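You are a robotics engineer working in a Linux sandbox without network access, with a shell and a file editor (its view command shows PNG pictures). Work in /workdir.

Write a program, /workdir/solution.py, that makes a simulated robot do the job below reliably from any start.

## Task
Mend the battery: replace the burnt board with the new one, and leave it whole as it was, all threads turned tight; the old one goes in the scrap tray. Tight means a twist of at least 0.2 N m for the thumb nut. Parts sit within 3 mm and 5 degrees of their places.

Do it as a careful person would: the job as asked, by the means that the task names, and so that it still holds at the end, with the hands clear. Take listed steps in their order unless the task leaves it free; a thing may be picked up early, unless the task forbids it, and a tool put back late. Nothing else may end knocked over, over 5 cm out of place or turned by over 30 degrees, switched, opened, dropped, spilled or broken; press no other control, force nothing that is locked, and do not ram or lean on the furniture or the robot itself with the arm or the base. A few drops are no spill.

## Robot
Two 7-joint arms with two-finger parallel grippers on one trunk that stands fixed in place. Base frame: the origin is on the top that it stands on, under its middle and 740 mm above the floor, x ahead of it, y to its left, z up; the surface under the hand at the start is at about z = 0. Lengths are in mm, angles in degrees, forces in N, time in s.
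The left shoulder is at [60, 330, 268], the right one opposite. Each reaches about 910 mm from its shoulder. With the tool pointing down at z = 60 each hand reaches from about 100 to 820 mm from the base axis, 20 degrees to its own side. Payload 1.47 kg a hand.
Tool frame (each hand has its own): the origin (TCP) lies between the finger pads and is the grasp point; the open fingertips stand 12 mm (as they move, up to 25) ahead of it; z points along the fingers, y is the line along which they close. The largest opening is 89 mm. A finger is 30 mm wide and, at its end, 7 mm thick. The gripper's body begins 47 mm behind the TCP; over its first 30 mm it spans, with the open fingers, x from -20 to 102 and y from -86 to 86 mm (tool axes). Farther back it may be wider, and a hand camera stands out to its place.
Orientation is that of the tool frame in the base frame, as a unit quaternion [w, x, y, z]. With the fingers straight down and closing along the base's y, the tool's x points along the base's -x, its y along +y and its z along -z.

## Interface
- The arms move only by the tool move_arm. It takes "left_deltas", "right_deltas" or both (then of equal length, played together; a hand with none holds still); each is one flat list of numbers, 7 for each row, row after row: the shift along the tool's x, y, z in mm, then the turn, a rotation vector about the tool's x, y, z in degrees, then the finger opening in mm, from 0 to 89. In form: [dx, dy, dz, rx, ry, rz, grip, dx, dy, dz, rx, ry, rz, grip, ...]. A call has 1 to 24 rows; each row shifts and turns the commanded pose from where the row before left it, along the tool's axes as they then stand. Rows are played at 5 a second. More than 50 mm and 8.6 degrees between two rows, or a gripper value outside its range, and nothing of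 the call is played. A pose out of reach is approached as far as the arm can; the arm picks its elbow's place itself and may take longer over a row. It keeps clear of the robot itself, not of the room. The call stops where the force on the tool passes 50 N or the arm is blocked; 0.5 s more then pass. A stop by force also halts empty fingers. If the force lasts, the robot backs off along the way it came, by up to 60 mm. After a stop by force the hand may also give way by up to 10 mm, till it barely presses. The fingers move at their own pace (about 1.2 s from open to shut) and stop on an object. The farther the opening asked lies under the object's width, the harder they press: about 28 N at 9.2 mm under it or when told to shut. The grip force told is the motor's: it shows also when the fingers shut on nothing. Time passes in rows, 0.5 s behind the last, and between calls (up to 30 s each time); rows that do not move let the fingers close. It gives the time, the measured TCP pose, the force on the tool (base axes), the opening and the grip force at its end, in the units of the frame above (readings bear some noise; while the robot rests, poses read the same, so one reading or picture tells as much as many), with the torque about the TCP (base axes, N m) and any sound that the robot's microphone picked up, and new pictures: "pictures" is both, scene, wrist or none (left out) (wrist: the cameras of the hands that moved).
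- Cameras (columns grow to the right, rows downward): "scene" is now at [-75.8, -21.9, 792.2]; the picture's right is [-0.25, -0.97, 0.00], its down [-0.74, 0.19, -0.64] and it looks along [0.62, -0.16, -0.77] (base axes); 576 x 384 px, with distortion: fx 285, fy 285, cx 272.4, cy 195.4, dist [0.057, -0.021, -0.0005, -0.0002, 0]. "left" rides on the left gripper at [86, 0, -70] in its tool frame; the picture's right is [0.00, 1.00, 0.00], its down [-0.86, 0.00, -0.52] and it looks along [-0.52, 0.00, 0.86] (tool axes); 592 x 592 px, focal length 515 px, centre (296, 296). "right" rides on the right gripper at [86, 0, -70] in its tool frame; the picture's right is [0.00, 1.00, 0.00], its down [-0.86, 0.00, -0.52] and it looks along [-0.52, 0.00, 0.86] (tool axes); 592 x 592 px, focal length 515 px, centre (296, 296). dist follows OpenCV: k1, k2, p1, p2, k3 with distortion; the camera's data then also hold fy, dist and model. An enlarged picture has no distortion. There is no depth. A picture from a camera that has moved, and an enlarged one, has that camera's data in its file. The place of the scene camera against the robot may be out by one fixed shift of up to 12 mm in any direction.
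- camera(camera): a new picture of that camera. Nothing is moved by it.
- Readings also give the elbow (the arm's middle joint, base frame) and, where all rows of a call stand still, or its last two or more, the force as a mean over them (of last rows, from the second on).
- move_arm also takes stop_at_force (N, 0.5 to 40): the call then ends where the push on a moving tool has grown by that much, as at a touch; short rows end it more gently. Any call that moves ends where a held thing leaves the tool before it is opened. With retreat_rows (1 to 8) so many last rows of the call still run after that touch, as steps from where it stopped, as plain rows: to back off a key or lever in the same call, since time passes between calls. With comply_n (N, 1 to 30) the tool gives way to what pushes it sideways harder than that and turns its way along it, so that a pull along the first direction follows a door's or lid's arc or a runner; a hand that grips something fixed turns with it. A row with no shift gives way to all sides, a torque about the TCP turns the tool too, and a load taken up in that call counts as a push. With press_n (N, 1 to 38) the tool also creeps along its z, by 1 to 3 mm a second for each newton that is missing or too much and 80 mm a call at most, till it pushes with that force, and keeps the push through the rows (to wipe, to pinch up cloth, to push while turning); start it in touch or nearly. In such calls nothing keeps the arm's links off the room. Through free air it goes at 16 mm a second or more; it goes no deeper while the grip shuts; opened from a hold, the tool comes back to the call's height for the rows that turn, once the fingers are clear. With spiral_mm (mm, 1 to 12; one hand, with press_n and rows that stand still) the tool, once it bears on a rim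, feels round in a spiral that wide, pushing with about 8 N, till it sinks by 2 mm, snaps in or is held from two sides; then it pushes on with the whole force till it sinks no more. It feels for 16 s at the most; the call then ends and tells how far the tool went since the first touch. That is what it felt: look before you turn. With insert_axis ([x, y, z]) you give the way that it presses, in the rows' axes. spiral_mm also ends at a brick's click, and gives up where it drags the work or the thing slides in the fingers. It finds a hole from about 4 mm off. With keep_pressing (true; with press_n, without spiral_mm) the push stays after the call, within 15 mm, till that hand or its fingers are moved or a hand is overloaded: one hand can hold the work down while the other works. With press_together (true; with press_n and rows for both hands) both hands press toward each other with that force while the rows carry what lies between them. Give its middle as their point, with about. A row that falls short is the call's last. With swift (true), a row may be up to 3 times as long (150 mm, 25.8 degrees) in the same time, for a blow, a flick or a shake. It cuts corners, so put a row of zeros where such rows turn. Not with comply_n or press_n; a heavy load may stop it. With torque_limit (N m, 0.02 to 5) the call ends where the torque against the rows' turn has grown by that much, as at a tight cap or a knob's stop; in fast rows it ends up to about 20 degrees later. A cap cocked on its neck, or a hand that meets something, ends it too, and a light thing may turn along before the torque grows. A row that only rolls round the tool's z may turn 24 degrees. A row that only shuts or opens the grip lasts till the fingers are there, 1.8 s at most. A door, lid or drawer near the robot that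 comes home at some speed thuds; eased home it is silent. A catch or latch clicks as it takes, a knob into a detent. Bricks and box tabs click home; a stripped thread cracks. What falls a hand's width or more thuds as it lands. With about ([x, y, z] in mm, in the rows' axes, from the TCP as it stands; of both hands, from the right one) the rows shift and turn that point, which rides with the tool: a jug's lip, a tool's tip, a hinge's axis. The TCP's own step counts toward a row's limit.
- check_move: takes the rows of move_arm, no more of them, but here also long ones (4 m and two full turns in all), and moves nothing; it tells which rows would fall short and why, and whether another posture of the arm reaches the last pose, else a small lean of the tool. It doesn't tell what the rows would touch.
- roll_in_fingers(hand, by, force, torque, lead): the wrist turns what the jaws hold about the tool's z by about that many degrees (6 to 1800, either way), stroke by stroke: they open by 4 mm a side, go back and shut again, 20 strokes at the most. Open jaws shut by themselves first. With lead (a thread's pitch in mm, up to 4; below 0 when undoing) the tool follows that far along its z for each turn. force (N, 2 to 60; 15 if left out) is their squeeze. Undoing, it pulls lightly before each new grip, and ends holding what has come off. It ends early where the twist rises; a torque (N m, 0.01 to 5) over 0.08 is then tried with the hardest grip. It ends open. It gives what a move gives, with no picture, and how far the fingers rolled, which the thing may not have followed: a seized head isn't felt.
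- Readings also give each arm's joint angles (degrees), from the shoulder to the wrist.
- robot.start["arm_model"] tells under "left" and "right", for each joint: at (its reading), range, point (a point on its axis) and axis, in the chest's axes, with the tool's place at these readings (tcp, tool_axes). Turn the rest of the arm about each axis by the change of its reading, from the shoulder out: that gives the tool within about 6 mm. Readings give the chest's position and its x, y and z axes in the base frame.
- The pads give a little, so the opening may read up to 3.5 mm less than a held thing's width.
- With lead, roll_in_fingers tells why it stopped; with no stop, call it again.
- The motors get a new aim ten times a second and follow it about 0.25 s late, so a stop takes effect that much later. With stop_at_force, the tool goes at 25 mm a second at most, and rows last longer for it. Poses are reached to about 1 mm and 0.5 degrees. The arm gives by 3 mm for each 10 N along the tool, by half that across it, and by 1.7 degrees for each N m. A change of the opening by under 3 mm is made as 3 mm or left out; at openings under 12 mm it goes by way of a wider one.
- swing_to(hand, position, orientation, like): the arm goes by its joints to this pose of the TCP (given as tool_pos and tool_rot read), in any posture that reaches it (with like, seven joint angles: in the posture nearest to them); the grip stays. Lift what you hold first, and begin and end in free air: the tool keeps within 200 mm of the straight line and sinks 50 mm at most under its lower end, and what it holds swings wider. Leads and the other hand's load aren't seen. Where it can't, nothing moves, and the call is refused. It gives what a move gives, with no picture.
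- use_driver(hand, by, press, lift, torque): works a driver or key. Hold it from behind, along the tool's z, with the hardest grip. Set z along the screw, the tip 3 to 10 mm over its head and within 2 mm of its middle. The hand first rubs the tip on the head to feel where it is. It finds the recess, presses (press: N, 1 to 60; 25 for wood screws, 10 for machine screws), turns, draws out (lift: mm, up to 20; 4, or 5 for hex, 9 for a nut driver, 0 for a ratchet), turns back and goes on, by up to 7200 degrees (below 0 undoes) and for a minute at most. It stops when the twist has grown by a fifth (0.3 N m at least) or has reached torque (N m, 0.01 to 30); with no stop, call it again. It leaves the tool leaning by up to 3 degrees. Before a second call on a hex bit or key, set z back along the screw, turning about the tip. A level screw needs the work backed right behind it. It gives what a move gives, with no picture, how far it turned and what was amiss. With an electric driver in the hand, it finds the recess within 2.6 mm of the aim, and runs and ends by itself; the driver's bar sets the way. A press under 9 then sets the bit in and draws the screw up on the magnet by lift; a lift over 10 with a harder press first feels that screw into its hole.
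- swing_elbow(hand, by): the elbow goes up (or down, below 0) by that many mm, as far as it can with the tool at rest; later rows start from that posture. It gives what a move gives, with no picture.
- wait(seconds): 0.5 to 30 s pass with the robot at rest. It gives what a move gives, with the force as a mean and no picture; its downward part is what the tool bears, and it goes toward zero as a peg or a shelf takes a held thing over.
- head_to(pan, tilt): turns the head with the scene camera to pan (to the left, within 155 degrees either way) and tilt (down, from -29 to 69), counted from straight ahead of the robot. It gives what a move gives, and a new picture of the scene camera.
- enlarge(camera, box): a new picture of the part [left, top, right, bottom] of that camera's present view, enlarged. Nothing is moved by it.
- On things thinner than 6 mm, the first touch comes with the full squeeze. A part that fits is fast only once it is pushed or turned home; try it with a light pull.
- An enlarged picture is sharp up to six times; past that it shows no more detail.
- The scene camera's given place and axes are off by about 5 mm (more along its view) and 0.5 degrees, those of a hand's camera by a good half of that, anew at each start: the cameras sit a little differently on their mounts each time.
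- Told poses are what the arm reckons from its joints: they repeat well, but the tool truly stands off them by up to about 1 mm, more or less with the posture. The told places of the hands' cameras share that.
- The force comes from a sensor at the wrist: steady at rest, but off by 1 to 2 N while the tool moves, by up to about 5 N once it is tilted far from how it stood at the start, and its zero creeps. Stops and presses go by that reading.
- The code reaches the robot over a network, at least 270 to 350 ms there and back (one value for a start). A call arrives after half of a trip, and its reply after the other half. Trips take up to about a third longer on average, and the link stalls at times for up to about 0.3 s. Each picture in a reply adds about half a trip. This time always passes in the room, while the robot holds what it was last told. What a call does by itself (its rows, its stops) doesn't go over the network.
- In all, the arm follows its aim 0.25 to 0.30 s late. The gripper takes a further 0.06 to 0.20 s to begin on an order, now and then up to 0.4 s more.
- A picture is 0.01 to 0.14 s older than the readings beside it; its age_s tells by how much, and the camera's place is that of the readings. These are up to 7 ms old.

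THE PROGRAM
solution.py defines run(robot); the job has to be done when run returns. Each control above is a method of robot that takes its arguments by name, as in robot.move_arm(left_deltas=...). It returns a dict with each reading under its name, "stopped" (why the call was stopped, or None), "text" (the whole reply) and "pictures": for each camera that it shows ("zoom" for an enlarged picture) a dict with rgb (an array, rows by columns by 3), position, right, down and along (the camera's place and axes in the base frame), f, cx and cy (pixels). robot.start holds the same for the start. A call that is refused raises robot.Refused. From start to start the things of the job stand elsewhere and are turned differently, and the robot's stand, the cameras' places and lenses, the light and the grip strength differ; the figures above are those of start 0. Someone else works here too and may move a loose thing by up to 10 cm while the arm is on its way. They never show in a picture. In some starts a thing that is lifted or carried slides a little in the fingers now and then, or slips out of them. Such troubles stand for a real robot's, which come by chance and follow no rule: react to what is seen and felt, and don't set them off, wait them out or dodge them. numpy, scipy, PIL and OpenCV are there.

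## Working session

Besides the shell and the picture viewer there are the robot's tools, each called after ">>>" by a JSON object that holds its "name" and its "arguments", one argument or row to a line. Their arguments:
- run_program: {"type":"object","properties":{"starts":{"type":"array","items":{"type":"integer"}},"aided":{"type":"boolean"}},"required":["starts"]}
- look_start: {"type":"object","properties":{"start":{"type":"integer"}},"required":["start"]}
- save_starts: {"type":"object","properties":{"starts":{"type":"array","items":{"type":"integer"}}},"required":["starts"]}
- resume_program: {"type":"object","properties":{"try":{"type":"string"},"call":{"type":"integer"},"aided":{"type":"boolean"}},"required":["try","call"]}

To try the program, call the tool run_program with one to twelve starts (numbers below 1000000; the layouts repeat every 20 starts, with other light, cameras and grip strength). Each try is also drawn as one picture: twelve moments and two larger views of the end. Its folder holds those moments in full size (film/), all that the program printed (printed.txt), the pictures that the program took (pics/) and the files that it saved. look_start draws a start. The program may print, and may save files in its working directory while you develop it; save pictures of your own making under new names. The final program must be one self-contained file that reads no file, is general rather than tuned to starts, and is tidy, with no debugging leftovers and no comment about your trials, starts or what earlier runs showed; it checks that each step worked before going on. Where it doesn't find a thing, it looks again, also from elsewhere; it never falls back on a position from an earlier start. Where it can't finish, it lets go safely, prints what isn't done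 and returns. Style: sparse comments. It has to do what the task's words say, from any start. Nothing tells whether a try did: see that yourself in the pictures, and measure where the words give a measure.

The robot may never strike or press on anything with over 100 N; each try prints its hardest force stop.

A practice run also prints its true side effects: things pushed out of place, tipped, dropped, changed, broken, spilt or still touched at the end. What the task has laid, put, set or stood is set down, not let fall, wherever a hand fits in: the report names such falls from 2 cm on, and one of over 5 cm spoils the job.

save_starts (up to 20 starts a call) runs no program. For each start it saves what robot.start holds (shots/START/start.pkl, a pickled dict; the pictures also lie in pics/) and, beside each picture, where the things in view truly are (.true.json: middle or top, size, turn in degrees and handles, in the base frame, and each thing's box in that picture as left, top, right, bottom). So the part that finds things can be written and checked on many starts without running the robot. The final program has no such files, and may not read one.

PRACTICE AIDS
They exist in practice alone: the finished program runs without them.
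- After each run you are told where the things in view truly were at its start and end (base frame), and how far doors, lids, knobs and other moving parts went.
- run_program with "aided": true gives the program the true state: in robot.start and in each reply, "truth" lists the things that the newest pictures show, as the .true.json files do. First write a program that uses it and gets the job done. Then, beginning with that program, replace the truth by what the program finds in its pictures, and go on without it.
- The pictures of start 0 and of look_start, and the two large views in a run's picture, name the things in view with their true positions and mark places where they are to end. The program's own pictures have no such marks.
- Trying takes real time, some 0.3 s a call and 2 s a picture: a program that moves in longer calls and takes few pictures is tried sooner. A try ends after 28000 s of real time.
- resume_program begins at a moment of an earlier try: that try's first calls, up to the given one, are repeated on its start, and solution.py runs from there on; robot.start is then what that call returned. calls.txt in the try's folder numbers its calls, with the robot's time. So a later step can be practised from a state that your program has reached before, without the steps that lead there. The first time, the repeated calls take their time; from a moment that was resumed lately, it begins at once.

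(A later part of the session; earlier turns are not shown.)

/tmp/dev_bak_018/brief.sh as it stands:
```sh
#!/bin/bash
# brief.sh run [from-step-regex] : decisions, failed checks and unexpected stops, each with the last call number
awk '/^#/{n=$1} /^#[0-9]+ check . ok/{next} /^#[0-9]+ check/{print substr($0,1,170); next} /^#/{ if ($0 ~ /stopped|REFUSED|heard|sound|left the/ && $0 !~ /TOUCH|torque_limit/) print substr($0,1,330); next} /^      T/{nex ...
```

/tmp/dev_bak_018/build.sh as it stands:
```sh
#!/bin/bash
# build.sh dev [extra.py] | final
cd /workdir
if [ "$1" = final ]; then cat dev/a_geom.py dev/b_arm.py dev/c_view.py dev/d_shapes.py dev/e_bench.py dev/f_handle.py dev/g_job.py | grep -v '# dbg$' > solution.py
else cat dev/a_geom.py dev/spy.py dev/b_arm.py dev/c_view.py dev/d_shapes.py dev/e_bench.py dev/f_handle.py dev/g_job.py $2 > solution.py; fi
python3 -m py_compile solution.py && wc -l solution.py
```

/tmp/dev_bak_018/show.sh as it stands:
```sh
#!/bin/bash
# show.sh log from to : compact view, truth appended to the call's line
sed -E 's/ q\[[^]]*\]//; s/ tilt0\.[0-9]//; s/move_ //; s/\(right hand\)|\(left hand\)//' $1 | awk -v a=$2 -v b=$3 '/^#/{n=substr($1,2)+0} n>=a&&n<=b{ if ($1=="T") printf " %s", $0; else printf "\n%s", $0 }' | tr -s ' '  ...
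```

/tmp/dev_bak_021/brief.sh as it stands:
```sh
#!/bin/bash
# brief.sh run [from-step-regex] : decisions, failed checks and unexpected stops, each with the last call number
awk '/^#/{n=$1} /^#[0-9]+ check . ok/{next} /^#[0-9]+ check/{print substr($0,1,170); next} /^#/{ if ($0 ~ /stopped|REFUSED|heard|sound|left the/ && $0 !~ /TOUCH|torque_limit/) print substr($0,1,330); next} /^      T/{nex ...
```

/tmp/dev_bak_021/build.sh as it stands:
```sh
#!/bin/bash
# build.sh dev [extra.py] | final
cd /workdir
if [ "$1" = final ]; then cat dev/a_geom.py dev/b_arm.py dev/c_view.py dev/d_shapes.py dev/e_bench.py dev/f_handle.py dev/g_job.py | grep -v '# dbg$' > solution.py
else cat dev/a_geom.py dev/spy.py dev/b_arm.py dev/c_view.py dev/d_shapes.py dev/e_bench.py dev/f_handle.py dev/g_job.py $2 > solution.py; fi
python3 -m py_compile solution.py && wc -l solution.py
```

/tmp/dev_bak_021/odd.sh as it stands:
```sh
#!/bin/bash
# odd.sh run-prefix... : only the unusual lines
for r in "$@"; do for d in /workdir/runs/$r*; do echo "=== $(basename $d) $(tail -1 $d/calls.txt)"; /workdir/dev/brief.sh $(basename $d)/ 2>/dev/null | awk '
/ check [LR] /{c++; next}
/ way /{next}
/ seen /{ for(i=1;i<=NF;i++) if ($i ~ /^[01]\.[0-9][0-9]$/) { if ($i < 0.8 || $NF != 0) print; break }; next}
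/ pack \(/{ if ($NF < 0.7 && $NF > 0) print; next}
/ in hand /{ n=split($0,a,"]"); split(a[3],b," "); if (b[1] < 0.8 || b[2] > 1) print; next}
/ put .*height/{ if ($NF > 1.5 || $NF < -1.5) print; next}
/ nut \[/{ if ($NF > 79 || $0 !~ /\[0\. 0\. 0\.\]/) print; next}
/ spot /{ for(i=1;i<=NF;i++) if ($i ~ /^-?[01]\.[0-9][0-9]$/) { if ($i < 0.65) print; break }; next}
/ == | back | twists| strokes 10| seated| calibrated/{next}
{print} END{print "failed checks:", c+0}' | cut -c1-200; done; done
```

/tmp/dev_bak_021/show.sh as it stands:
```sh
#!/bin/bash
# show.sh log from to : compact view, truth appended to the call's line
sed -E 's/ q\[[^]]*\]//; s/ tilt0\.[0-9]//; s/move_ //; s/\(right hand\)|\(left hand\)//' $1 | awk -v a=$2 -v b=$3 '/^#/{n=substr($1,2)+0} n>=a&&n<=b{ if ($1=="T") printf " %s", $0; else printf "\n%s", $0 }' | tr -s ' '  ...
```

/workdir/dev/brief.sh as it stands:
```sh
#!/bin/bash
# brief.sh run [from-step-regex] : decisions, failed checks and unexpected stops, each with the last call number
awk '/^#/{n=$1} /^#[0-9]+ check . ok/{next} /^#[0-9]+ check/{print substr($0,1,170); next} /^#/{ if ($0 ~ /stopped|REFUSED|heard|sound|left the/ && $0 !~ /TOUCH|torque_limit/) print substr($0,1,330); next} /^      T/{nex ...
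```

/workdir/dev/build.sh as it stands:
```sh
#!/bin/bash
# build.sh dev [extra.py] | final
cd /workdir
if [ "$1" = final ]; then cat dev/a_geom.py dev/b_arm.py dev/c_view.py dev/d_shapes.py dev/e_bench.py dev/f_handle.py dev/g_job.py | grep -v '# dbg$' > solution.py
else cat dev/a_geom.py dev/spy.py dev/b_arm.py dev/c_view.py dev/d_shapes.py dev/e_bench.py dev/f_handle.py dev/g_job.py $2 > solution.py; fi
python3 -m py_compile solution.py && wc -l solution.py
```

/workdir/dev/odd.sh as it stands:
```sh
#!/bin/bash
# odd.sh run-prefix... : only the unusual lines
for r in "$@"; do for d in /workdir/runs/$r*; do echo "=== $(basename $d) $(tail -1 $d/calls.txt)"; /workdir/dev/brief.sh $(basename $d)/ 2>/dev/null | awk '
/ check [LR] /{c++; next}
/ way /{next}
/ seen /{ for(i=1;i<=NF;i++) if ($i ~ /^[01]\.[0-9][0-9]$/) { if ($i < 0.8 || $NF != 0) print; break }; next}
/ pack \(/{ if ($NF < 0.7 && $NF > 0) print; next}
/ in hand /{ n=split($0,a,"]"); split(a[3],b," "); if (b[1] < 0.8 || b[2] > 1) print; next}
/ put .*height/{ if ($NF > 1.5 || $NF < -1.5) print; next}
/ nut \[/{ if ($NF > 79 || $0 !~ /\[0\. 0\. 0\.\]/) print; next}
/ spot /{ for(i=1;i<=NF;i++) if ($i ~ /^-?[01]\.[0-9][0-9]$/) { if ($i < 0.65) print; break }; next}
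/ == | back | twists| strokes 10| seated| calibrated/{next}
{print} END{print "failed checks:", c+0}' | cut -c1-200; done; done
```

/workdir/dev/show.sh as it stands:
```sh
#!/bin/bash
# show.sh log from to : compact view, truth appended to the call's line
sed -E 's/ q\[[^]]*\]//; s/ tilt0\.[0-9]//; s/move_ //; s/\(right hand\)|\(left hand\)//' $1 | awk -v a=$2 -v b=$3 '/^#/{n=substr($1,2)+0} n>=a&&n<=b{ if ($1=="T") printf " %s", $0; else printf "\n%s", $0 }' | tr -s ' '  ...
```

```bash
cd /workdir; for s in 106 126 146 166 100 105 109 110; do echo == $s; grep -E "head_|swing|spot|calibrated|stopped|REFUSED|leant" runs/023_start$s/log.txt | cut -c1-230 | sed -E "s/\{'pos.*\} t/t/; s/\{'pan.*\} t/t/" | grep -v "^#3 head"; done; grep -h swing runs/023*/log.txt | sed -E "s/'orientation.*'like'/like/" | cut -c1-330
```

```text
== 106
#1 head_ R t1 n0 g p[583.9,-120.8,334.5] yaw180.0 tilt0.0 q[-4,20,34,76,-11,86,-151] F[0.0,0.0,0.0] Mz0.00 gap88.8/0 
   spot pack 0.94 (565.7 46.0 0.0|-178.2 0.0)
#2 swing R {'position': [358.9106356455221, -270.03948232195836, 543.4965828695138], 'orientation': [-0.2675911703682929, 0.060014204341300066, 0.9560011774756542, -0.10418737679474822], 'like': [-4.4, 20.8, 34.4, 35, -11.6, 160, 
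   spot leaflet 0.94 (612.0 -216.0 0.0|-157.5 0.0)
   spot scrap tray 0.97 (260.0 104.0 0.0|38.2 0.0)
   spot new board 0.80 (831.7 112.7 0.0|108.2 0.0)
   calibrated left (559.6 39.6 0.0|180.0 0.0) 0.96 [ 0.   -0.56  2.17] [-0.12 -0.04 -0.18]
== 126
#1 head_ R t1 n0 g p[372.0,-122.8,361.6] yaw180.0 tilt0.1 q[25,-20,6,114,2,84,-148] F[-0.1,-0.1,0.0] Mz-0.01 gap88.8/0 
   spot pack 0.91 (535.0 53.7 0.0|-178.2 0.0)
#2 swing R {'position': [252.15421948017269, -186.45705097157895, 592.6440548348652], 'orientation': [0.001017035561077872, -0.013578745799354168, 0.999890486011845, -0.005796488952848434], 'like': [25.7, -19.9, 6.4, 70, 2.1, 130,
   spot leaflet 0.76 (588.0 -208.0 0.0|-157.5 0.0)
   spot scrap tray 0.99 (228.0 120.0 0.0|30.6 0.0)
   spot new board 0.71 (844.7 112.7 0.0|108.2 0.0)
   calibrated left (560.1 38.4 -0.0|-180.0 0.1) 0.96 [-0.2  -2.15  5.35] [-0.01  0.07  0.14]
== 146
#1 head_ R t2 n0 g p[376.7,-107.2,324.9] yaw180.0 tilt0.1 q[23,-18,9,119,3,78,-147] F[0.1,0.1,0.0] Mz0.00 gap88.8/0 
   spot pack 0.90 (573.3 46.0 0.0|-178.2 0.0)
#2 swing R {'position': [249.59865426753572, -170.53857033556136, 609.7401182845459], 'orientation': [0.025123177993129693, -0.02391895766874776, 0.9993686032630356, 0.007687925835738169], 'like': [23.4, -18.2, 9.9, 65, 3.1, 130, 
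   spot leaflet 0.88 (620.0 -216.0 0.0|-157.5 0.0)
   spot scrap tray 0.98 (260.0 112.0 0.0|30.6 0.0)
   spot new board 0.72 (831.7 112.7 0.0|108.2 0.0)
   calibrated left (560.0 39.5 0.0|179.9 0.1) 0.95 [-1.73  0.05  4.43] [-0.23  0.09  0.37]
== 166
#1 head_ R t2 n0 g p[368.8,-131.8,356.9] yaw-180.0 tilt0.2 q[25,-21,6,116,2,84,-149] F[0.1,0.0,0.0] Mz0.00 gap88.8/0 
   spot pack 0.91 (550.3 38.3 0.0|-178.2 0.0)
#2 swing R {'position': [246.61152181625522, -194.0197339321698, 598.8773498900443], 'orientation': [0.01225448610488768, -0.012354827321771884, 0.999848184994718, 0.0008903790893003921], 'like': [25.2, -21.4, 6.0, 70, 2.1, 130, -
   spot leaflet 0.94 (596.0 -224.0 0.0|-157.5 0.0)
   spot scrap tray 0.99 (236.0 104.0 0.0|38.2 0.0)
   spot new board 0.71 (840.3 112.7 0.0|108.2 0.0)
   calibrated left (560.2 39.3 0.0|-180.0 0.0) 0.96 [-0.46 -0.    4.86] [ 0.16 -0.    0.01]
== 100
#1 head_ R t2 n0 g p[405.6,-276.5,289.8] yaw-179.9 tilt0.1 q[84,-51,-51,127,-38,90,-134] F[-0.1,0.0,-0.1] Mz0.00 gap88.8/0 
   spot pack 0.88 (542.7 -38.3 0.0|-4.4 0.0)
#2 swing L {'position': [281.8669908631584, 174.4621302860753, 591.2815284865021], 'orientation': [-0.010789549922673725, -0.01407151640942344, 0.9998324246133341, 0.004549805515292225], 'like': [47.0, -13.9, -8.1, 65, -2.0, 130, 
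   spot leaflet 0.80 (668.0 208.0 0.0|-17.3 0.0)
   spot scrap tray 0.81 (868.0 -104.0 0.0|22.9 0.0)
   spot new board 0.88 (394.0 -203.7 0.0|12.7 0.0)
   calibrated right (540.1 -38.5 0.0|0.2 0.0) 0.96 [-0.66 -2.76 -0.25] [-0.33  0.01  0.1 ]
== 105
#1 head_ R t2 n0 g p[327.5,-215.5,367.9] yaw-179.7 tilt0.4 q[62,-40,-24,124,-15,93,-138] F[0.0,0.1,0.1] Mz0.00 gap88.8/0 
   spot pack 0.88 (550.3 -38.3 0.0|-0.4 0.0)
#2 swing L {'position': [301.8942575810578, 224.64618543495186, 597.074673181397], 'orientation': [-0.0004889503598762091, 0.0023404634297986317, 0.9999968233470125, 0.0007977808993120124], 'like': [21.9, -14.9, 1.1, 65, 0.3, 130,
   spot leaflet 0.73 (700.0 208.0 0.0|17.0 0.0)
   spot scrap tray 0.88 (884.0 -112.0 0.0|152.8 0.0)
   spot new board 0.83 (298.7 -99.7 0.0|50.9 0.0)
   calibrated right (539.5 -40.3 0.0|0.2 0.1) 0.94 [-1.85 -0.7  -1.82] [ 0.08 -0.19  0.07]
== 109
#1 head_ R t2 n0 g p[412.5,-210.0,293.5] yaw180.0 tilt0.1 q[79,-34,-47,125,-25,80,-137] F[0.0,0.0,0.2] Mz0.00 gap88.8/0 
   spot pack 0.93 (542.7 -38.3 0.0|-0.4 0.0)
#2 swing L {'position': [271.4233641569466, 197.52190611185034, 585.2417118599847], 'orientation': [-0.016176783442484948, -0.014641127034372254, 0.9997329973346877, 0.007608095479148054], 'like': [42.5, -18.1, -6.3, 70, -2.0, 130
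   spot leaflet 0.72 (756.0 208.0 0.0|0.1 0.0)
   spot scrap tray 0.77 (804.0 -160.0 0.0|30.6 0.0)
   spot new board 0.86 (246.7 -169.0 0.0|-149.9 0.0)
   calibrated right (540.8 -40.2 0.0|0.1 0.1) 0.95 [-0.23 -1.09  5.32] [0.11 0.34 0.05]
== 110
#1 head_ R t2 n0 g p[413.6,-207.4,269.7] yaw180.0 tilt0.0 q[79,-33,-49,128,-25,75,-138] F[0.0,0.1,0.0] Mz0.00 gap88.8/0 
   spot pack 0.92 (542.7 -46.0 0.0|-0.4 0.0)
#2 swing L {'position': [259.688644630584, 226.22957139181108, 603.2657467341395], 'orientation': [0.014316683676213113, -0.01863560436164932, 0.9995904179080689, -0.016332276172157004], 'like': [40.8, -22.6, -7.0, 70, -2.7, 130, 
   spot leaflet 0.83 (564.0 200.0 0.0|13.6 0.0)
   spot scrap tray 0.88 (868.0 -104.0 0.0|175.7 0.0)
   spot new board 0.83 (277.0 -43.3 0.0|-143.5 0.0)
   calibrated right (540.6 -39.4 -0.1|0.0 0.0) 0.94 [-2.68  1.1  -2.71] [-0.03  0.09 -0.01]
#2 swing L {'position': [281.8669908631584, 174.4621302860753, 591.2815284865021], like: [47.0, -13.9, -8.1, 65, -2.0, 130, -140.5]} t6 n0 g p[281.7,175.2,591.7] yaw-178.5 tilt1.2 q[45,-14,-7,65,-1,129,-141] F[-0.2,0.2,0.3] Mz0.00 gap88.8/0 
#2 swing L {'position': [301.8942575810578, 224.64618543495186, 597.074673181397], like: [21.9, -14.9, 1.1, 65, 0.3, 130, -157.1]} t5 n0 g p[301.6,224.9,597.8] yaw-179.9 tilt0.3 q[22,-15,0,65,0,129,-156] F[0.0,0.3,-0.2] Mz0.00 gap88.8/0 
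#2 swing R {'position': [358.9106356455221, -270.03948232195836, 543.4965828695138], like: [-4.4, 20.8, 34.4, 35, -11.6, 160, -151.0]} t6 n0 g p[358.8,-270.4,544.0] yaw168.6 tilt33.1 q[-2,20,31,35,-10,159,-152] F[-0.3,-0.3,-0.3] Mz-0.02 gap88.8/0 
#2 swing L {'position': [271.4233641569466, 197.52190611185034, 585.2417118599847], like: [42.5, -18.1, -6.3, 70, -2.0, 130, -143.1]} t6 n0 g p[271.0,197.3,585.7] yaw-178.4 tilt1.7 q[41,-18,-5,70,-1,129,-143] F[0.1,-0.2,-0.1] Mz0.00 gap88.8/0 
#2 swing L {'position': [259.688644630584, 226.22957139181108, 603.2657467341395], like: [40.8, -22.6, -7.0, 70, -2.7, 130, -145.4]} t6 n0 g p[260.0,226.2,602.9] yaw-177.9 tilt2.6 q[40,-22,-6,70,-2,129,-145] F[0.0,0.1,0.0] Mz0.00 gap88.8/0 
#2 swing R {'position': [252.15421948017269, -186.45705097157895, 592.6440548348652], like: [25.7, -19.9, 6.4, 70, 2.1, 130, -148.5]} t5 n0 g p[252.3,-186.3,592.7] yaw-178.6 tilt0.4 q[27,-20,5,70,2,129,-148] F[0.4,-0.1,-0.4] Mz0.00 gap88.8/0 
#2 swing R {'position': [249.59865426753572, -170.53857033556136, 609.7401182845459], like: [23.4, -18.2, 9.9, 65, 3.1, 130, -147.8]} t6 n0 g p[249.2,-170.2,609.8] yaw-177.5 tilt2.9 q[25,-18,8,64,2,130,-146] F[0.0,0.0,0.0] Mz0.00 gap88.8/0 
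#2 swing R {'position': [246.61152181625522, -194.0197339321698, 598.8773498900443], like: [25.2, -21.4, 6.0, 70, 2.1, 130, -149.3]} t5 n0 g p[245.8,-194.1,598.9] yaw-178.6 tilt1.7 q[26,-21,5,70,1,129,-148] F[-0.4,0.2,0.3] Mz0.01 gap88.8/0 
```

```bash
cd /workdir; dev/build.sh dev
```

```text
1601 solution.py
```

>>> {"name": "run_program", "arguments": {
  "starts": [102,106,107,111,112,118,100,104],
  "aided": true
}}

```text
start 102: the program ran to its end; ended at 729 s after 339 calls; force stops 0; side effects: none; picture: runs/024_start102/film.png
truly, at the start (base frame, mm): new board middle [170.0, 247.0, 8.0], turned 87.0 degrees; service hatch middle [260.0, -70.0, 79.0], turned -90.0 degrees; thumb nut middle [260.0, 0.0, 79.0], turned -90.0 degrees; thumb nut middle [260.0, -140.0, 79.0], turned -90.0 degrees; scrap top [327.0, -346.0, 4.0], turned -123.0 degrees; leaflet middle [555.0, -210.0, 133.0], turned -84.0 degrees; scrap tray middle [327.0, -346.0, 15.0], turned -123.0 degrees; scooter pack middle [260.0, -40.0, 44.0], turned -90.0 degrees
truly, at the end (base frame, mm): service hatch middle [259.0, -70.0, 78.0], turned -90.0 degrees; thumb nut middle [259.0, 0.0, 79.0], turned 123.0 degrees; thumb nut middle [259.0, -140.0, 79.0], turned 160.0 degrees; burnt board middle [332.0, -341.0, 12.0], turned 56.0 degrees; scrap top [327.0, -346.0, 4.0], turned -123.0 degrees; scooter pack middle [259.0, -40.0, 44.0], turned -90.0 degrees; leaflet middle [555.0, -210.0, 133.0], turned -84.0 degrees; scrap tray middle [327.0, -346.0, 15.0], turned -123.0 degrees
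The new board is in, the pack is closed with both nuts tight, and the burnt board is in the tray.

start 106: the program ran to its end; ended at 665 s after 294 calls; force stops 0; side effects: none; picture: runs/024_start106/film.png
truly, at the start (base frame, mm): new board middle [835.0, 110.0, 8.0], turned 108.0 degrees; service hatch middle [530.0, 40.0, 79.0], turned 180.0 degrees; thumb nut middle [600.0, 40.0, 79.0], turned 180.0 degrees; thumb nut middle [460.0, 40.0, 79.0], turned 180.0 degrees; scrap top [250.0, 99.0, 4.0], turned -146.0 degrees; leaflet middle [604.0, -224.0, 133.0], turned -160.0 degrees; scooter pack middle [560.0, 40.0, 44.0], turned 180.0 degrees; scrap tray middle [250.0, 99.0, 15.0], turned -146.0 degrees
truly, at the end (base frame, mm): service hatch middle [529.0, 40.0, 78.0], turned 180.0 degrees; thumb nut middle [599.0, 39.0, 79.0], turned 30.0 degrees; thumb nut middle [459.0, 39.0, 79.0], turned 44.0 degrees; burnt board middle [258.0, 104.0, 12.0], turned 34.0 degrees; scooter pack middle [559.0, 39.0, 44.0], turned 180.0 degrees; leaflet middle [604.0, -224.0, 133.0], turned -160.0 degrees; scrap tray middle [250.0, 99.0, 15.0], turned -146.0 degrees
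The new board is in, the pack is closed with both nuts tight, and the burnt board is in the tray.

start 107: the program ran to its end; ended at 386 s after 186 calls; force stops 0; side effects: none; picture: runs/024_start107/film.png
truly, at the start (base frame, mm): new board middle [197.0, 135.0, 8.0], turned 133.0 degrees; service hatch middle [260.0, -120.0, 79.0], turned -90.0 degrees; thumb nut middle [260.0, -50.0, 79.0], turned -90.0 degrees; thumb nut middle [260.0, -190.0, 79.0], turned -90.0 degrees; scrap top [214.0, -356.0, 4.0], turned -96.0 degrees; leaflet middle [509.0, -139.0, 133.0], turned -82.0 degrees; scrap tray middle [214.0, -356.0, 15.0], turned -96.0 degrees; scooter pack middle [260.0, -90.0, 44.0], turned -90.0 degrees
truly, at the end (base frame, mm): new board middle [197.0, 135.0, 8.0], turned 133.0 degrees; service hatch middle [260.0, -120.0, 79.0], turned -90.0 degrees; thumb nut middle [59.0, -141.0, 8.0], turned -17.0 degrees; thumb nut middle [260.0, -190.0, 79.0], turned -90.0 degrees; scrap top [214.0, -356.0, 4.0], turned -96.0 degrees; scooter pack middle [260.0, -90.0, 44.0], turned -90.0 degrees; scrap tray middle [214.0, -356.0, 15.0], turned -96.0 degrees; leaflet middle [509.0, -139.0, 133.0], turned -82.0 degrees
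Stopped: no hand can bring the thumb nut to its place. Not done: take off a thumb nut; take off a thumb nut; take off the hatch; put the burnt board in the scrap tray; fit the new board; fit the hatch; screw a thumb nut on tight; screw a thumb nut on tight; check the closed pack.

start 111: the program ran to its end; ended at 212 s after 132 calls; force stops 0; side effects: none; picture: runs/024_start111/film.png
truly, at the start (base frame, mm): service hatch middle [260.0, 230.0, 79.0], turned -90.0 degrees; thumb nut middle [260.0, 300.0, 79.0], turned -90.0 degrees; thumb nut middle [260.0, 160.0, 79.0], turned -90.0 degrees; scrap top [164.0, -11.0, 4.0], turned -116.0 degrees; scrap tray middle [164.0, -11.0, 15.0], turned -116.0 degrees; scooter pack middle [260.0, 260.0, 44.0], turned -90.0 degrees; leaflet middle [512.0, 282.0, 133.0], turned -92.0 degrees
truly, at the end (base frame, mm): service hatch middle [260.0, 230.0, 79.0], turned -90.0 degrees; thumb nut middle [260.0, 300.0, 85.0], turned 144.0 degrees; thumb nut middle [260.0, 160.0, 79.0], turned -90.0 degrees; scrap top [164.0, -11.0, 4.0], turned -116.0 degrees; scooter pack middle [260.0, 260.0, 44.0], turned -90.0 degrees; leaflet middle [512.0, 282.0, 133.0], turned -92.0 degrees; scrap tray middle [164.0, -11.0, 15.0], turned -116.0 degrees
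Stopped: the right arm was stopped (it fell short). Not done: take off a thumb nut; take off a thumb nut; take off the hatch; put the burnt board in the scrap tray; fit the new board; fit the hatch; screw a thumb nut on tight; screw a thumb nut on tight; check the closed pack.

start 112: the program ran to its end; ended at 809 s after 371 calls; force stops 0; side effects: none; picture: runs/024_start112/film.png
truly, at the start (base frame, mm): new board middle [49.0, 136.0, 8.0], turned -108.0 degrees; service hatch middle [260.0, -70.0, 79.0], turned -90.0 degrees; thumb nut middle [260.0, 0.0, 79.0], turned -90.0 degrees; thumb nut middle [260.0, -140.0, 79.0], turned -90.0 degrees; scrap top [204.0, -313.0, 4.0], turned -110.0 degrees; leaflet middle [532.0, -201.0, 133.0], turned -85.0 degrees; scooter pack middle [260.0, -40.0, 44.0], turned -90.0 degrees
truly, at the end (base frame, mm): service hatch middle [260.0, -71.0, 78.0], turned -90.0 degrees; thumb nut middle [259.0, -1.0, 79.0], turned 122.0 degrees; thumb nut middle [259.0, -141.0, 79.0], turned 164.0 degrees; burnt board middle [204.0, -315.0, 12.0], turned -110.0 degrees; scrap top [204.0, -313.0, 4.0], turned -110.0 degrees; scooter pack middle [259.0, -41.0, 44.0], turned -90.0 degrees; leaflet middle [532.0, -201.0, 133.0], turned -85.0 degrees; scrap tray middle [204.0, -313.0, 15.0], turned -110.0 degrees
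The new board is in, the pack is closed with both nuts tight, and the burnt board is in the tray.

start 118: the program ran to its end; ended at 787 s after 372 calls; force stops 0; side effects: none; picture: runs/024_start118/film.png
truly, at the start (base frame, mm): new board middle [224.0, 428.0, 8.0], turned -143.0 degrees; service hatch middle [260.0, 130.0, 79.0], turned -90.0 degrees; thumb nut middle [260.0, 200.0, 79.0], turned -90.0 degrees; thumb nut middle [260.0, 60.0, 79.0], turned -90.0 degrees; scrap top [152.0, -72.0, 4.0], turned -86.0 degrees; leaflet middle [506.0, 106.0, 133.0], turned -91.0 degrees; scooter pack middle [260.0, 160.0, 44.0], turned -90.0 degrees; scrap tray middle [152.0, -72.0, 15.0], turned -86.0 degrees
truly, at the end (base frame, mm): service hatch middle [260.0, 130.0, 78.0], turned -90.0 degrees; thumb nut middle [260.0, 200.0, 79.0], turned 129.0 degrees; thumb nut middle [259.0, 60.0, 79.0], turned -150.0 degrees; burnt board middle [152.0, -64.0, 12.0], turned -86.0 degrees; scrap top [152.0, -72.0, 4.0], turned -86.0 degrees; scooter pack middle [260.0, 160.0, 44.0], turned -90.0 degrees; leaflet middle [506.0, 106.0, 133.0], turned -91.0 degrees; scrap tray middle [152.0, -72.0, 15.0], turned -86.0 degrees
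The new board is in, the pack is closed with both nuts tight, and the burnt board is in the tray.

start 100: the program ran to its end; ended at 694 s after 306 calls; force stops 0; side effects: none; picture: runs/024_start100/film.png
truly, at the start (base frame, mm): new board middle [386.0, -210.0, 8.0], turned 16.0 degrees; service hatch middle [570.0, -40.0, 79.0], turned 0.0 degrees; thumb nut middle [500.0, -40.0, 79.0], turned 0.0 degrees; thumb nut middle [640.0, -40.0, 79.0], turned 0.0 degrees; scrap top [873.0, -109.0, 4.0], turned 27.0 degrees; scooter pack middle [540.0, -40.0, 44.0], turned 0.0 degrees; leaflet middle [661.0, 206.0, 133.0], turned -16.0 degrees
truly, at the end (base frame, mm): service hatch middle [571.0, -39.0, 78.0], turned 0.0 degrees; thumb nut middle [501.0, -39.0, 79.0], turned -144.0 degrees; thumb nut middle [641.0, -40.0, 79.0], turned -153.0 degrees; burnt board middle [872.0, -108.0, 12.0], turned 26.0 degrees; scrap top [873.0, -109.0, 4.0], turned 27.0 degrees; scooter pack middle [541.0, -40.0, 44.0], turned 0.0 degrees; leaflet middle [661.0, 206.0, 133.0], turned -16.0 degrees; scrap tray middle [873.0, -109.0, 15.0], turned 27.0 degrees
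The new board is in, the pack is closed with both nuts tight, and the burnt board is in the tray.

start 104: the program ran to its end; ended at 774 s after 340 calls; force stops 0; side effects: none; picture: runs/024_start104/film.png
truly, at the start (base frame, mm): new board middle [43.0, 207.0, 8.0], turned -151.0 degrees; service hatch middle [260.0, -20.0, 79.0], turned -90.0 degrees; thumb nut middle [260.0, 50.0, 79.0], turned -90.0 degrees; thumb nut middle [260.0, -90.0, 79.0], turned -90.0 degrees; scrap top [268.0, -262.0, 4.0], turned -79.0 degrees; leaflet middle [565.0, -12.0, 133.0], turned -78.0 degrees; scooter pack middle [260.0, 10.0, 44.0], turned -90.0 degrees; scrap tray middle [268.0, -262.0, 15.0], turned -79.0 degrees
truly, at the end (base frame, mm): new board middle [259.0, -20.0, 58.0], turned -91.0 degrees; service hatch middle [259.0, -21.0, 78.0], turned -90.0 degrees; thumb nut middle [259.0, 49.0, 79.0], turned 121.0 degrees; thumb nut middle [259.0, -91.0, 79.0], turned 144.0 degrees; burnt board middle [268.0, -257.0, 12.0], turned -79.0 degrees; scrap top [268.0, -262.0, 4.0], turned -79.0 degrees; scooter pack middle [259.0, 9.0, 44.0], turned -90.0 degrees; leaflet middle [565.0, -12.0, 133.0], turned -78.0 degrees; scrap tray middle [268.0, -262.0, 15.0], turned -79.0 degrees
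The new board is in, the pack is closed with both nuts tight, and the burnt board is in the tray.
```

```bash
cd /workdir; dev/brief.sh 024_start111 "take off a" | cut -c1-250 | head -60; dev/show.sh runs/024_start111/log.txt 88 108 260 | grep -v " sight "
```

```text
#57 == take off a thumb nut
#60 pack (259.9 259.8 0.1|-89.8 0.1) 0.96
#77 step()
#77 self.unscrew(nut, x)
#77 arm.follow([raised(arm.aim, 40)])
#77 raise Bump(f"the {self.side} arm was stopped ({stopped})")
#77 <run_path>.Bump: the right arm was stopped (it fell short)
#78 check R right hand would fall short: row 1, 2, 3, 4, 5, 6 (row 1: the arm would meet the other arm; short by 19.0 mm and 0.0 degrees; another posture of the arm reach
#79 check R right hand would fall short: row 1, 2, 3, 4, 5, 6 (row 1: the arm would meet the other arm; short by 19.0 mm and 0.0 degrees; another posture of the arm reach
#80 check R right hand would fall short: row 1, 2, 3, 4, 5, 6, 7 (row 1: the arm would meet the other arm; short by 80.0 mm and 0.0 degrees; another posture of the arm re
#81 check R right hand would fall short: row 1, 2, 3, 4, 5, 6, 7 (row 1: the arm would meet the other arm; short by 139.0 mm and 0.0 degrees; another posture of the arm r
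#82 check R right hand would fall short: row 1, 2, 3 (row 1: the arm would meet the other arm; short by 19.0 mm and 0.0 degrees; another posture of the arm reaches the la
#83 check R right hand would fall short: row 1, 2 (row 1: the arm would meet the other arm; short by 19.0 mm and 0.0 degrees; another posture of the arm reaches the last 
#84 check R right hand would fall short: row 1, 2, 3, 4, 5, 6 (row 1: the arm would meet the other arm; short by 80.0 mm and 0.0 degrees; another posture of the arm reach
#85 check R right hand would fall short: row 1, 2, 3, 4, 5, 6 (row 1: the arm would meet the other arm; short by 139.0 mm and 0.0 degrees; another posture of the arm reac
#86 check R right hand would fall short: row 1, 2, 3, 4, 5, 6, 7, 8, 9 (row 1: the arm would meet the other arm; short by 19.0 mm and 0.0 degrees; another posture of the 
#87 check R right hand would fall short: row 1, 2, 3 (row 1: the arm would meet the other arm; short by 19.0 mm and 0.0 degrees; another posture of the arm reaches the la
#88 check R right hand would fall short: row 1, 2, 3, 4, 5, 6, 7, 8, 9 (row 1: the arm would meet the other arm; short by 80.0 mm and 0.0 degrees; another posture of the 
#89 check R right hand would fall short: row 1, 2, 3, 4, 5, 6, 7, 8, 9 (row 1: the arm would meet the other arm; short by 139.0 mm and 0.0 degrees; another posture of the
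#90 check R right hand would fall short: row 1, 2, 3, 4, 5, 6 (row 1: the arm would meet the other arm; short by 19.0 mm and 0.0 degrees; another posture of the arm reach
#91 check R right hand would fall short: row 1, 2, 3 (row 1: the arm would meet the other arm; short by 19.0 mm and 0.0 degrees; another posture of the arm reaches the la
#92 check R right hand would fall short: row 1, 2, 3, 4, 5, 6, 7 (row 1: the arm would meet the other arm; short by 80.0 mm and 0.0 degrees; another posture of the arm re
#93 check R right hand would fall short: row 1, 2, 3, 4, 5, 6, 7 (row 1: the arm would meet the other arm; short by 139.0 mm and 0.0 degrees; another posture of the arm r
#94 check R right hand would fall short: row 1, 2, 3, 4, 5, 6 (row 1: the arm would meet the other arm; short by 19.0 mm and 0.0 degrees; another posture of the arm reach
#95 check R right hand would fall short: row 1, 2, 3, 4, 5, 6 (row 1: the arm would meet the other arm; short by 19.0 mm and 0.0 degrees; another posture of the arm reach
#96 check R right hand would fall short: row 1, 2, 3, 4, 5, 6, 7 (row 1: the arm would meet the other arm; short by 80.0 mm and 0.0 degrees; another posture of the arm re
#97 check R right hand would fall short: row 1, 2, 3, 4, 5, 6, 7 (row 1: the arm would meet the other arm; short by 139.0 mm and 0.0 degrees; another posture of the arm r
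#98 check R right hand would fall short: row 1, 2, 3, 4 (row 1: the arm would meet the other arm; short by 19.0 mm and 0.0 degrees; another posture of the arm reaches the
#99 check R right hand would fall short: row 1, 2, 3 (row 1: the arm would meet the other arm; short by 19.0 mm and 0.0 degrees; another posture of the arm reaches the la
#100 check R right hand would fall short: row 1, 2, 3, 4, 5, 6, 7, 8, 9 (row 1: the arm would meet the other arm; short by 80.0 mm and 0.0 degrees; another posture of the
#101 check R right hand would fall short: row 1, 2, 3, 4, 5, 6, 7, 8, 9 (row 1: the arm would meet the other arm; short by 139.0 mm and 0.0 degrees; another posture of th
#102 check R right hand would fall short: row 1, 2, 3 (row 1: the arm would meet the other arm; short by 19.0 mm and 0.0 degrees; another posture of the arm reaches the l
#103 check R right hand would fall short: row 1, 2 (row 1: the arm would meet the other arm; short by 19.0 mm and 0.0 degrees; another posture of the arm reaches the last
#104 check R right hand would fall short: row 1, 2, 3, 4, 5, 6, 7 (row 1: the arm would meet the other arm; short by 80.0 mm and 0.0 degrees; another posture of the arm r
#105 check R right hand would fall short: row 1, 2, 3, 4, 5, 6, 7 (row 1: the arm would meet the other arm; short by 139.0 mm and 0.0 degrees; another posture of the arm 
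#106 check R right hand would fall short: row 1, 2, 3, 4 (row 1: the arm would meet the other arm; short by 19.0 mm and 0.0 degrees; another posture of the arm reaches th
#107 check R right hand would fall short: row 1, 2 (row 1: the arm would meet the other arm; short by 19.0 mm and 0.0 degrees; another posture of the arm reaches the last
#108 check R right hand would fall short: row 1, 2, 3, 4, 5, 6, 7 (row 1: the arm would meet the other arm; short by 80.0 mm and 0.0 degrees; another posture of the arm r
#109 check R right hand would fall short: row 1, 2, 3, 4, 5, 6, 7 (row 1: the arm would meet the other arm; short by 139.0 mm and 0.0 degrees; another posture of the arm 
#110 check R right hand would fall short: row 1, 2, 3 (row 1: the arm would meet the other arm; short by 19.0 mm and 0.0 degrees; another posture of the arm reaches the l
#111 check R right hand would fall short: row 1, 2 (row 1: the arm would meet the other arm; short by 19.0 mm and 0.0 degrees; another posture of the arm reaches the last
#112 check R right hand would fall short: row 1, 2, 3, 4, 5, 6, 7, 8, 9 (row 1: the arm would meet the other arm; short by 80.0 mm and 0.0 degrees; another posture of the
#113 check R right hand would fall short: row 1, 2, 3, 4, 5, 6, 7, 8, 9 (row 1: the arm would meet the other arm; short by 139.0 mm and 0.0 degrees; another posture of th
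#114 check R right hand would fall short: row 1, 2, 3 (row 1: the arm would meet the other arm; short by 19.0 mm and 0.0 degrees; another posture of the arm reaches the l
#115 check R right hand would fall short: row 1, 2 (row 1: the arm would meet the other arm; short by 19.0 mm and 0.0 degrees; another posture of the arm reaches the last
#116 check R right hand would fall short: row 1, 2, 3, 4, 5, 6, 7 (row 1: the arm would meet the other arm; short by 80.0 mm and 0.0 degrees; another posture of the arm r
#117 check R right hand would fall short: row 1, 2, 3, 4, 5, 6, 7 (row 1: the arm would meet the other arm; short by 139.0 mm and 0.0 degrees; another posture of the arm 
#118 check R right hand would fall short: row 1, 2, 3, 4 (row 1: the arm would meet the other arm; short by 19.0 mm and 0.0 degrees; another posture of the arm reaches th
#119 check R right hand would fall short: row 1, 2, 3 (row 1: the arm would meet the other arm; short by 19.0 mm and 0.0 degrees; another posture of the arm reaches the l
#120 check R right hand would fall short: row 1, 2, 3, 4, 5, 6, 7 (row 1: the arm would meet the other arm; short by 80.0 mm and 0.0 degrees; another posture of the arm r
#121 check R right hand would fall short: row 1, 2, 3, 4, 5, 6, 7 (row 1: the arm would meet the other arm; short by 139.0 mm and 0.0 degrees; another posture of the arm 
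#122 check R right hand would fall short: row 1, 2, 3, 4, 5, 6, 7, 8, 9 (row 1: the arm would meet the other arm; short by 19.0 mm and 0.0 degrees; another posture of the
#123 check R right hand would fall short: row 1, 2, 3 (row 1: the arm would meet the other arm; short by 19.0 mm and 0.0 degrees; another posture of the arm reaches the l
#124 check R right hand would fall short: row 1, 2, 3, 4, 5, 6, 7, 8, 9 (row 1: the arm would meet the other arm; short by 80.0 mm and 0.0 degrees; another posture of the
#125 check R right hand would fall short: row 1, 2, 3, 4, 5, 6, 7, 8, 9 (row 1: the arm would meet the other arm; short by 139.0 mm and 0.0 degrees; another posture of th

#88 check R right hand would fall short: row 1, 2, 3, 4, 5, 6, 7, 8, 9 (row 1: the arm would meet the other arm; short by 80.0 mm and 0.0 degrees; another posture of the arm reaches the last pose)
#89 check R right hand would fall short: row 1, 2, 3, 4, 5, 6, 7, 8, 9 (row 1: the arm would meet the other arm; short by 139.0 mm and 0.0 degrees; another posture of the arm reaches the last pose)
#90 check R right hand would fall short: row 1, 2, 3, 4, 5, 6 (row 1: the arm would meet the other arm; short by 19.0 mm and 0.0 degrees; another posture of the arm reaches the last pose)
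#91 check R right hand would fall short: row 1, 2, 3 (row 1: the arm would meet the other arm; short by 19.0 mm and 0.0 degrees; another posture of the arm reaches the last pose)
#92 check R right hand would fall short: row 1, 2, 3, 4, 5, 6, 7 (row 1: the arm would meet the other arm; short by 80.0 mm and 0.0 degrees; another posture of the arm reaches the last pose)
#93 check R right hand would fall short: row 1, 2, 3, 4, 5, 6, 7 (row 1: the arm would meet the other arm; short by 139.0 mm and 0.0 degrees; another posture of the arm reaches the last pose)
#94 check R right hand would fall short: row 1, 2, 3, 4, 5, 6 (row 1: the arm would meet the other arm; short by 19.0 mm and 0.0 degrees; another posture of the arm reaches the last pose)
#95 check R right hand would fall short: row 1, 2, 3, 4, 5, 6 (row 1: the arm would meet the other arm; short by 19.0 mm and 0.0 degrees; another posture of the arm reaches the last pose)
#96 check R right hand would fall short: row 1, 2, 3, 4, 5, 6, 7 (row 1: the arm would meet the other arm; short by 80.0 mm and 0.0 degrees; another posture of the arm reaches the last pose)
#97 check R right hand would fall short: row 1, 2, 3, 4, 5, 6, 7 (row 1: the arm would meet the other arm; short by 139.0 mm and 0.0 degrees; another posture of the arm reaches the last pose)
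#98 check R right hand would fall short: row 1, 2, 3, 4 (row 1: the arm would meet the other arm; short by 19.0 mm and 0.0 degrees; another posture of the arm reaches the last pose)
#99 check R right hand would fall short: row 1, 2, 3 (row 1: the arm would meet the other arm; short by 19.0 mm and 0.0 degrees; another posture of the arm reaches the last pose)
#100 check R right hand would fall short: row 1, 2, 3, 4, 5, 6, 7, 8, 9 (row 1: the arm would meet the other arm; short by 80.0 mm and 0.0 degrees; another posture of the arm reaches the last pose)
#101 check R right hand would fall short: row 1, 2, 3, 4, 5, 6, 7, 8, 9 (row 1: the arm would meet the other arm; short by 139.0 mm and 0.0 degrees; another posture of the arm reaches the last pose)
#102 check R right hand would fall short: row 1, 2, 3 (row 1: the arm would meet the other arm; short by 19.0 mm and 0.0 degrees; another posture of the arm reaches the last pose)
#103 check R right hand would fall short: row 1, 2 (row 1: the arm would meet the other arm; short by 19.0 mm and 0.0 degrees; another posture of the arm reaches the last pose)
#104 check R right hand would fall short: row 1, 2, 3, 4, 5, 6, 7 (row 1: the arm would meet the other arm; short by 80.0 mm and 0.0 degrees; another posture of the arm reaches the last pose)
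#105 check R right hand would fall short: row 1, 2, 3, 4, 5, 6, 7 (row 1: the arm would meet the other arm; short by 139.0 mm and 0.0 degrees; another posture of the arm reaches the last pose)
#106 check R right hand would fall short: row 1, 2, 3, 4 (row 1: the arm would meet the other arm; short by 19.0 mm and 0.0 degrees; another posture of the arm reaches the last pose)
#107 check R right hand would fall short: row 1, 2 (row 1: the arm would meet the other arm; short by 19.0 mm and 0.0 degrees; another posture of the arm reaches the last pose)
#108 check R right hand would fall short: row 1, 2, 3, 4, 5, 6, 7 (row 1: the arm would meet the other arm; short by 80.0 mm and 0.0 degrees; another posture of the arm reaches the last pose)
```

```bash
cd /workdir; dev/brief.sh 024_start107 "take off a" | cut -c1-200 | head -70
```

```text
#64 == take off a thumb nut
#67 pack (260.0 -91.3 0.5|-90.1 0.0) 0.95
#83 move_ R t195 n15 g13.0 p[360.3,120.1,130.5] yaw89.8 tilt0.0 q[-67,-40,112,105,42,63,-61] F[-0.1,0.4,-0.4] Mz0.01 gap12.4/0 heard: thud / stopped in row 13 (right hand): the held thing left the too
#83 MISSING thumb nut
#87 seen thumb nut 1.00 (342.5 131.9 -0.0|0.0 0.0) 0
#87 way thumb nut right 1.6 grip 0/0 (360.0 120.0 0.0|89.9 0.0) rolls 59 -34 stretch 465 465 z 150
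#90 seen thumb nut 0.90 (342.6 131.6 0.1|0.0 0.0) 1
#90 way thumb nut left 2.6 grip -90/57 (360.0 120.0 0.0|89.9 0.0) rolls 109 -106 stretch 227 243 z 92
#96 seen thumb nut 0.86 (342.3 133.3 0.1|0.0 0.0) 1
#113 put thumb nut [0. 0. 0.] height -0.44
#119 seen thumb nut 0.89 (337.2 104.4 0.0|90.6 0.0) 2
#119 way thumb nut left 12.2 grip 0/0 (100.0 -140.0 0.0|-149.9 0.0) rolls -130 65 stretch 281 396 z 150
#122 seen thumb nut 0.74 (337.5 104.3 -0.2|92.3 0.0) 2
#132 move_ L t294 n16 g13.2 p[106.6,-133.4,150.5] yaw-141.8 tilt0.3 q[61,5,23,124,-2,50,-55] F[-0.2,-0.1,0.1] Mz0.01 gap12.8/0 heard: thud / stopped in row 12 (left hand): the held thing left the tool
#132 MISSING thumb nut
#136 seen thumb nut 0.94 (127.5 -124.3 -0.0|-122.4 0.0) 2
#136 way thumb nut left 13.3 grip 0/30 (100.0 -120.0 0.0|-149.9 0.0) rolls 59 84 stretch 302 339 z 92
#139 seen thumb nut 0.89 (127.9 -123.5 0.1|-122.3 0.0) 2
#153 put thumb nut [0. 0. 0.] height -0.29
#159 seen thumb nut 0.94 (98.1 -119.3 -0.0|-150.5 0.0) 2
#159 way thumb nut left 2.0 grip 0/35 (60.0 -140.0 0.0|0.1 0.0) rolls 88 -80 stretch 338 402 z 150
#162 seen thumb nut 0.80 (98.3 -118.7 0.1|-149.9 0.0) 2
#176 put thumb nut [0. 0. 0.] height -0.66
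#180 check L left hand would fall short: row 3, 4 (row 3: the arm would meet the other arm; short by 35.0 mm and 8.0 degrees; no clear posture reaches the last pose from 
#181 check L left hand would fall short: row 3, 4 (row 3: the arm would meet the other arm; short by 35.0 mm and 8.0 degrees; no clear posture reaches the last pose from 
#182 check L left hand would fall short: row 2, 3 (row 2: the arm would meet the other arm; short by 19.0 mm and 10.0 degrees; no clear posture reaches the last pose from
#183 check L left hand would fall short: row 2, 3 (row 2: the arm would meet the other arm; short by 13.0 mm and 11.0 degrees; no clear posture reaches the last pose from
#184 seen thumb nut 0.96 (59.7 -140.8 -0.0|0.0 0.0) 0
#184 step()
#184 self.carry(nut)
#184 way = self.take(thing, final)
#184 way = self.approach(thing, goals)
#184 raise Trouble(f"no hand can bring the {thing.name} to its place")
#184 <run_path>.Trouble: no hand can bring the thumb nut to its place
```

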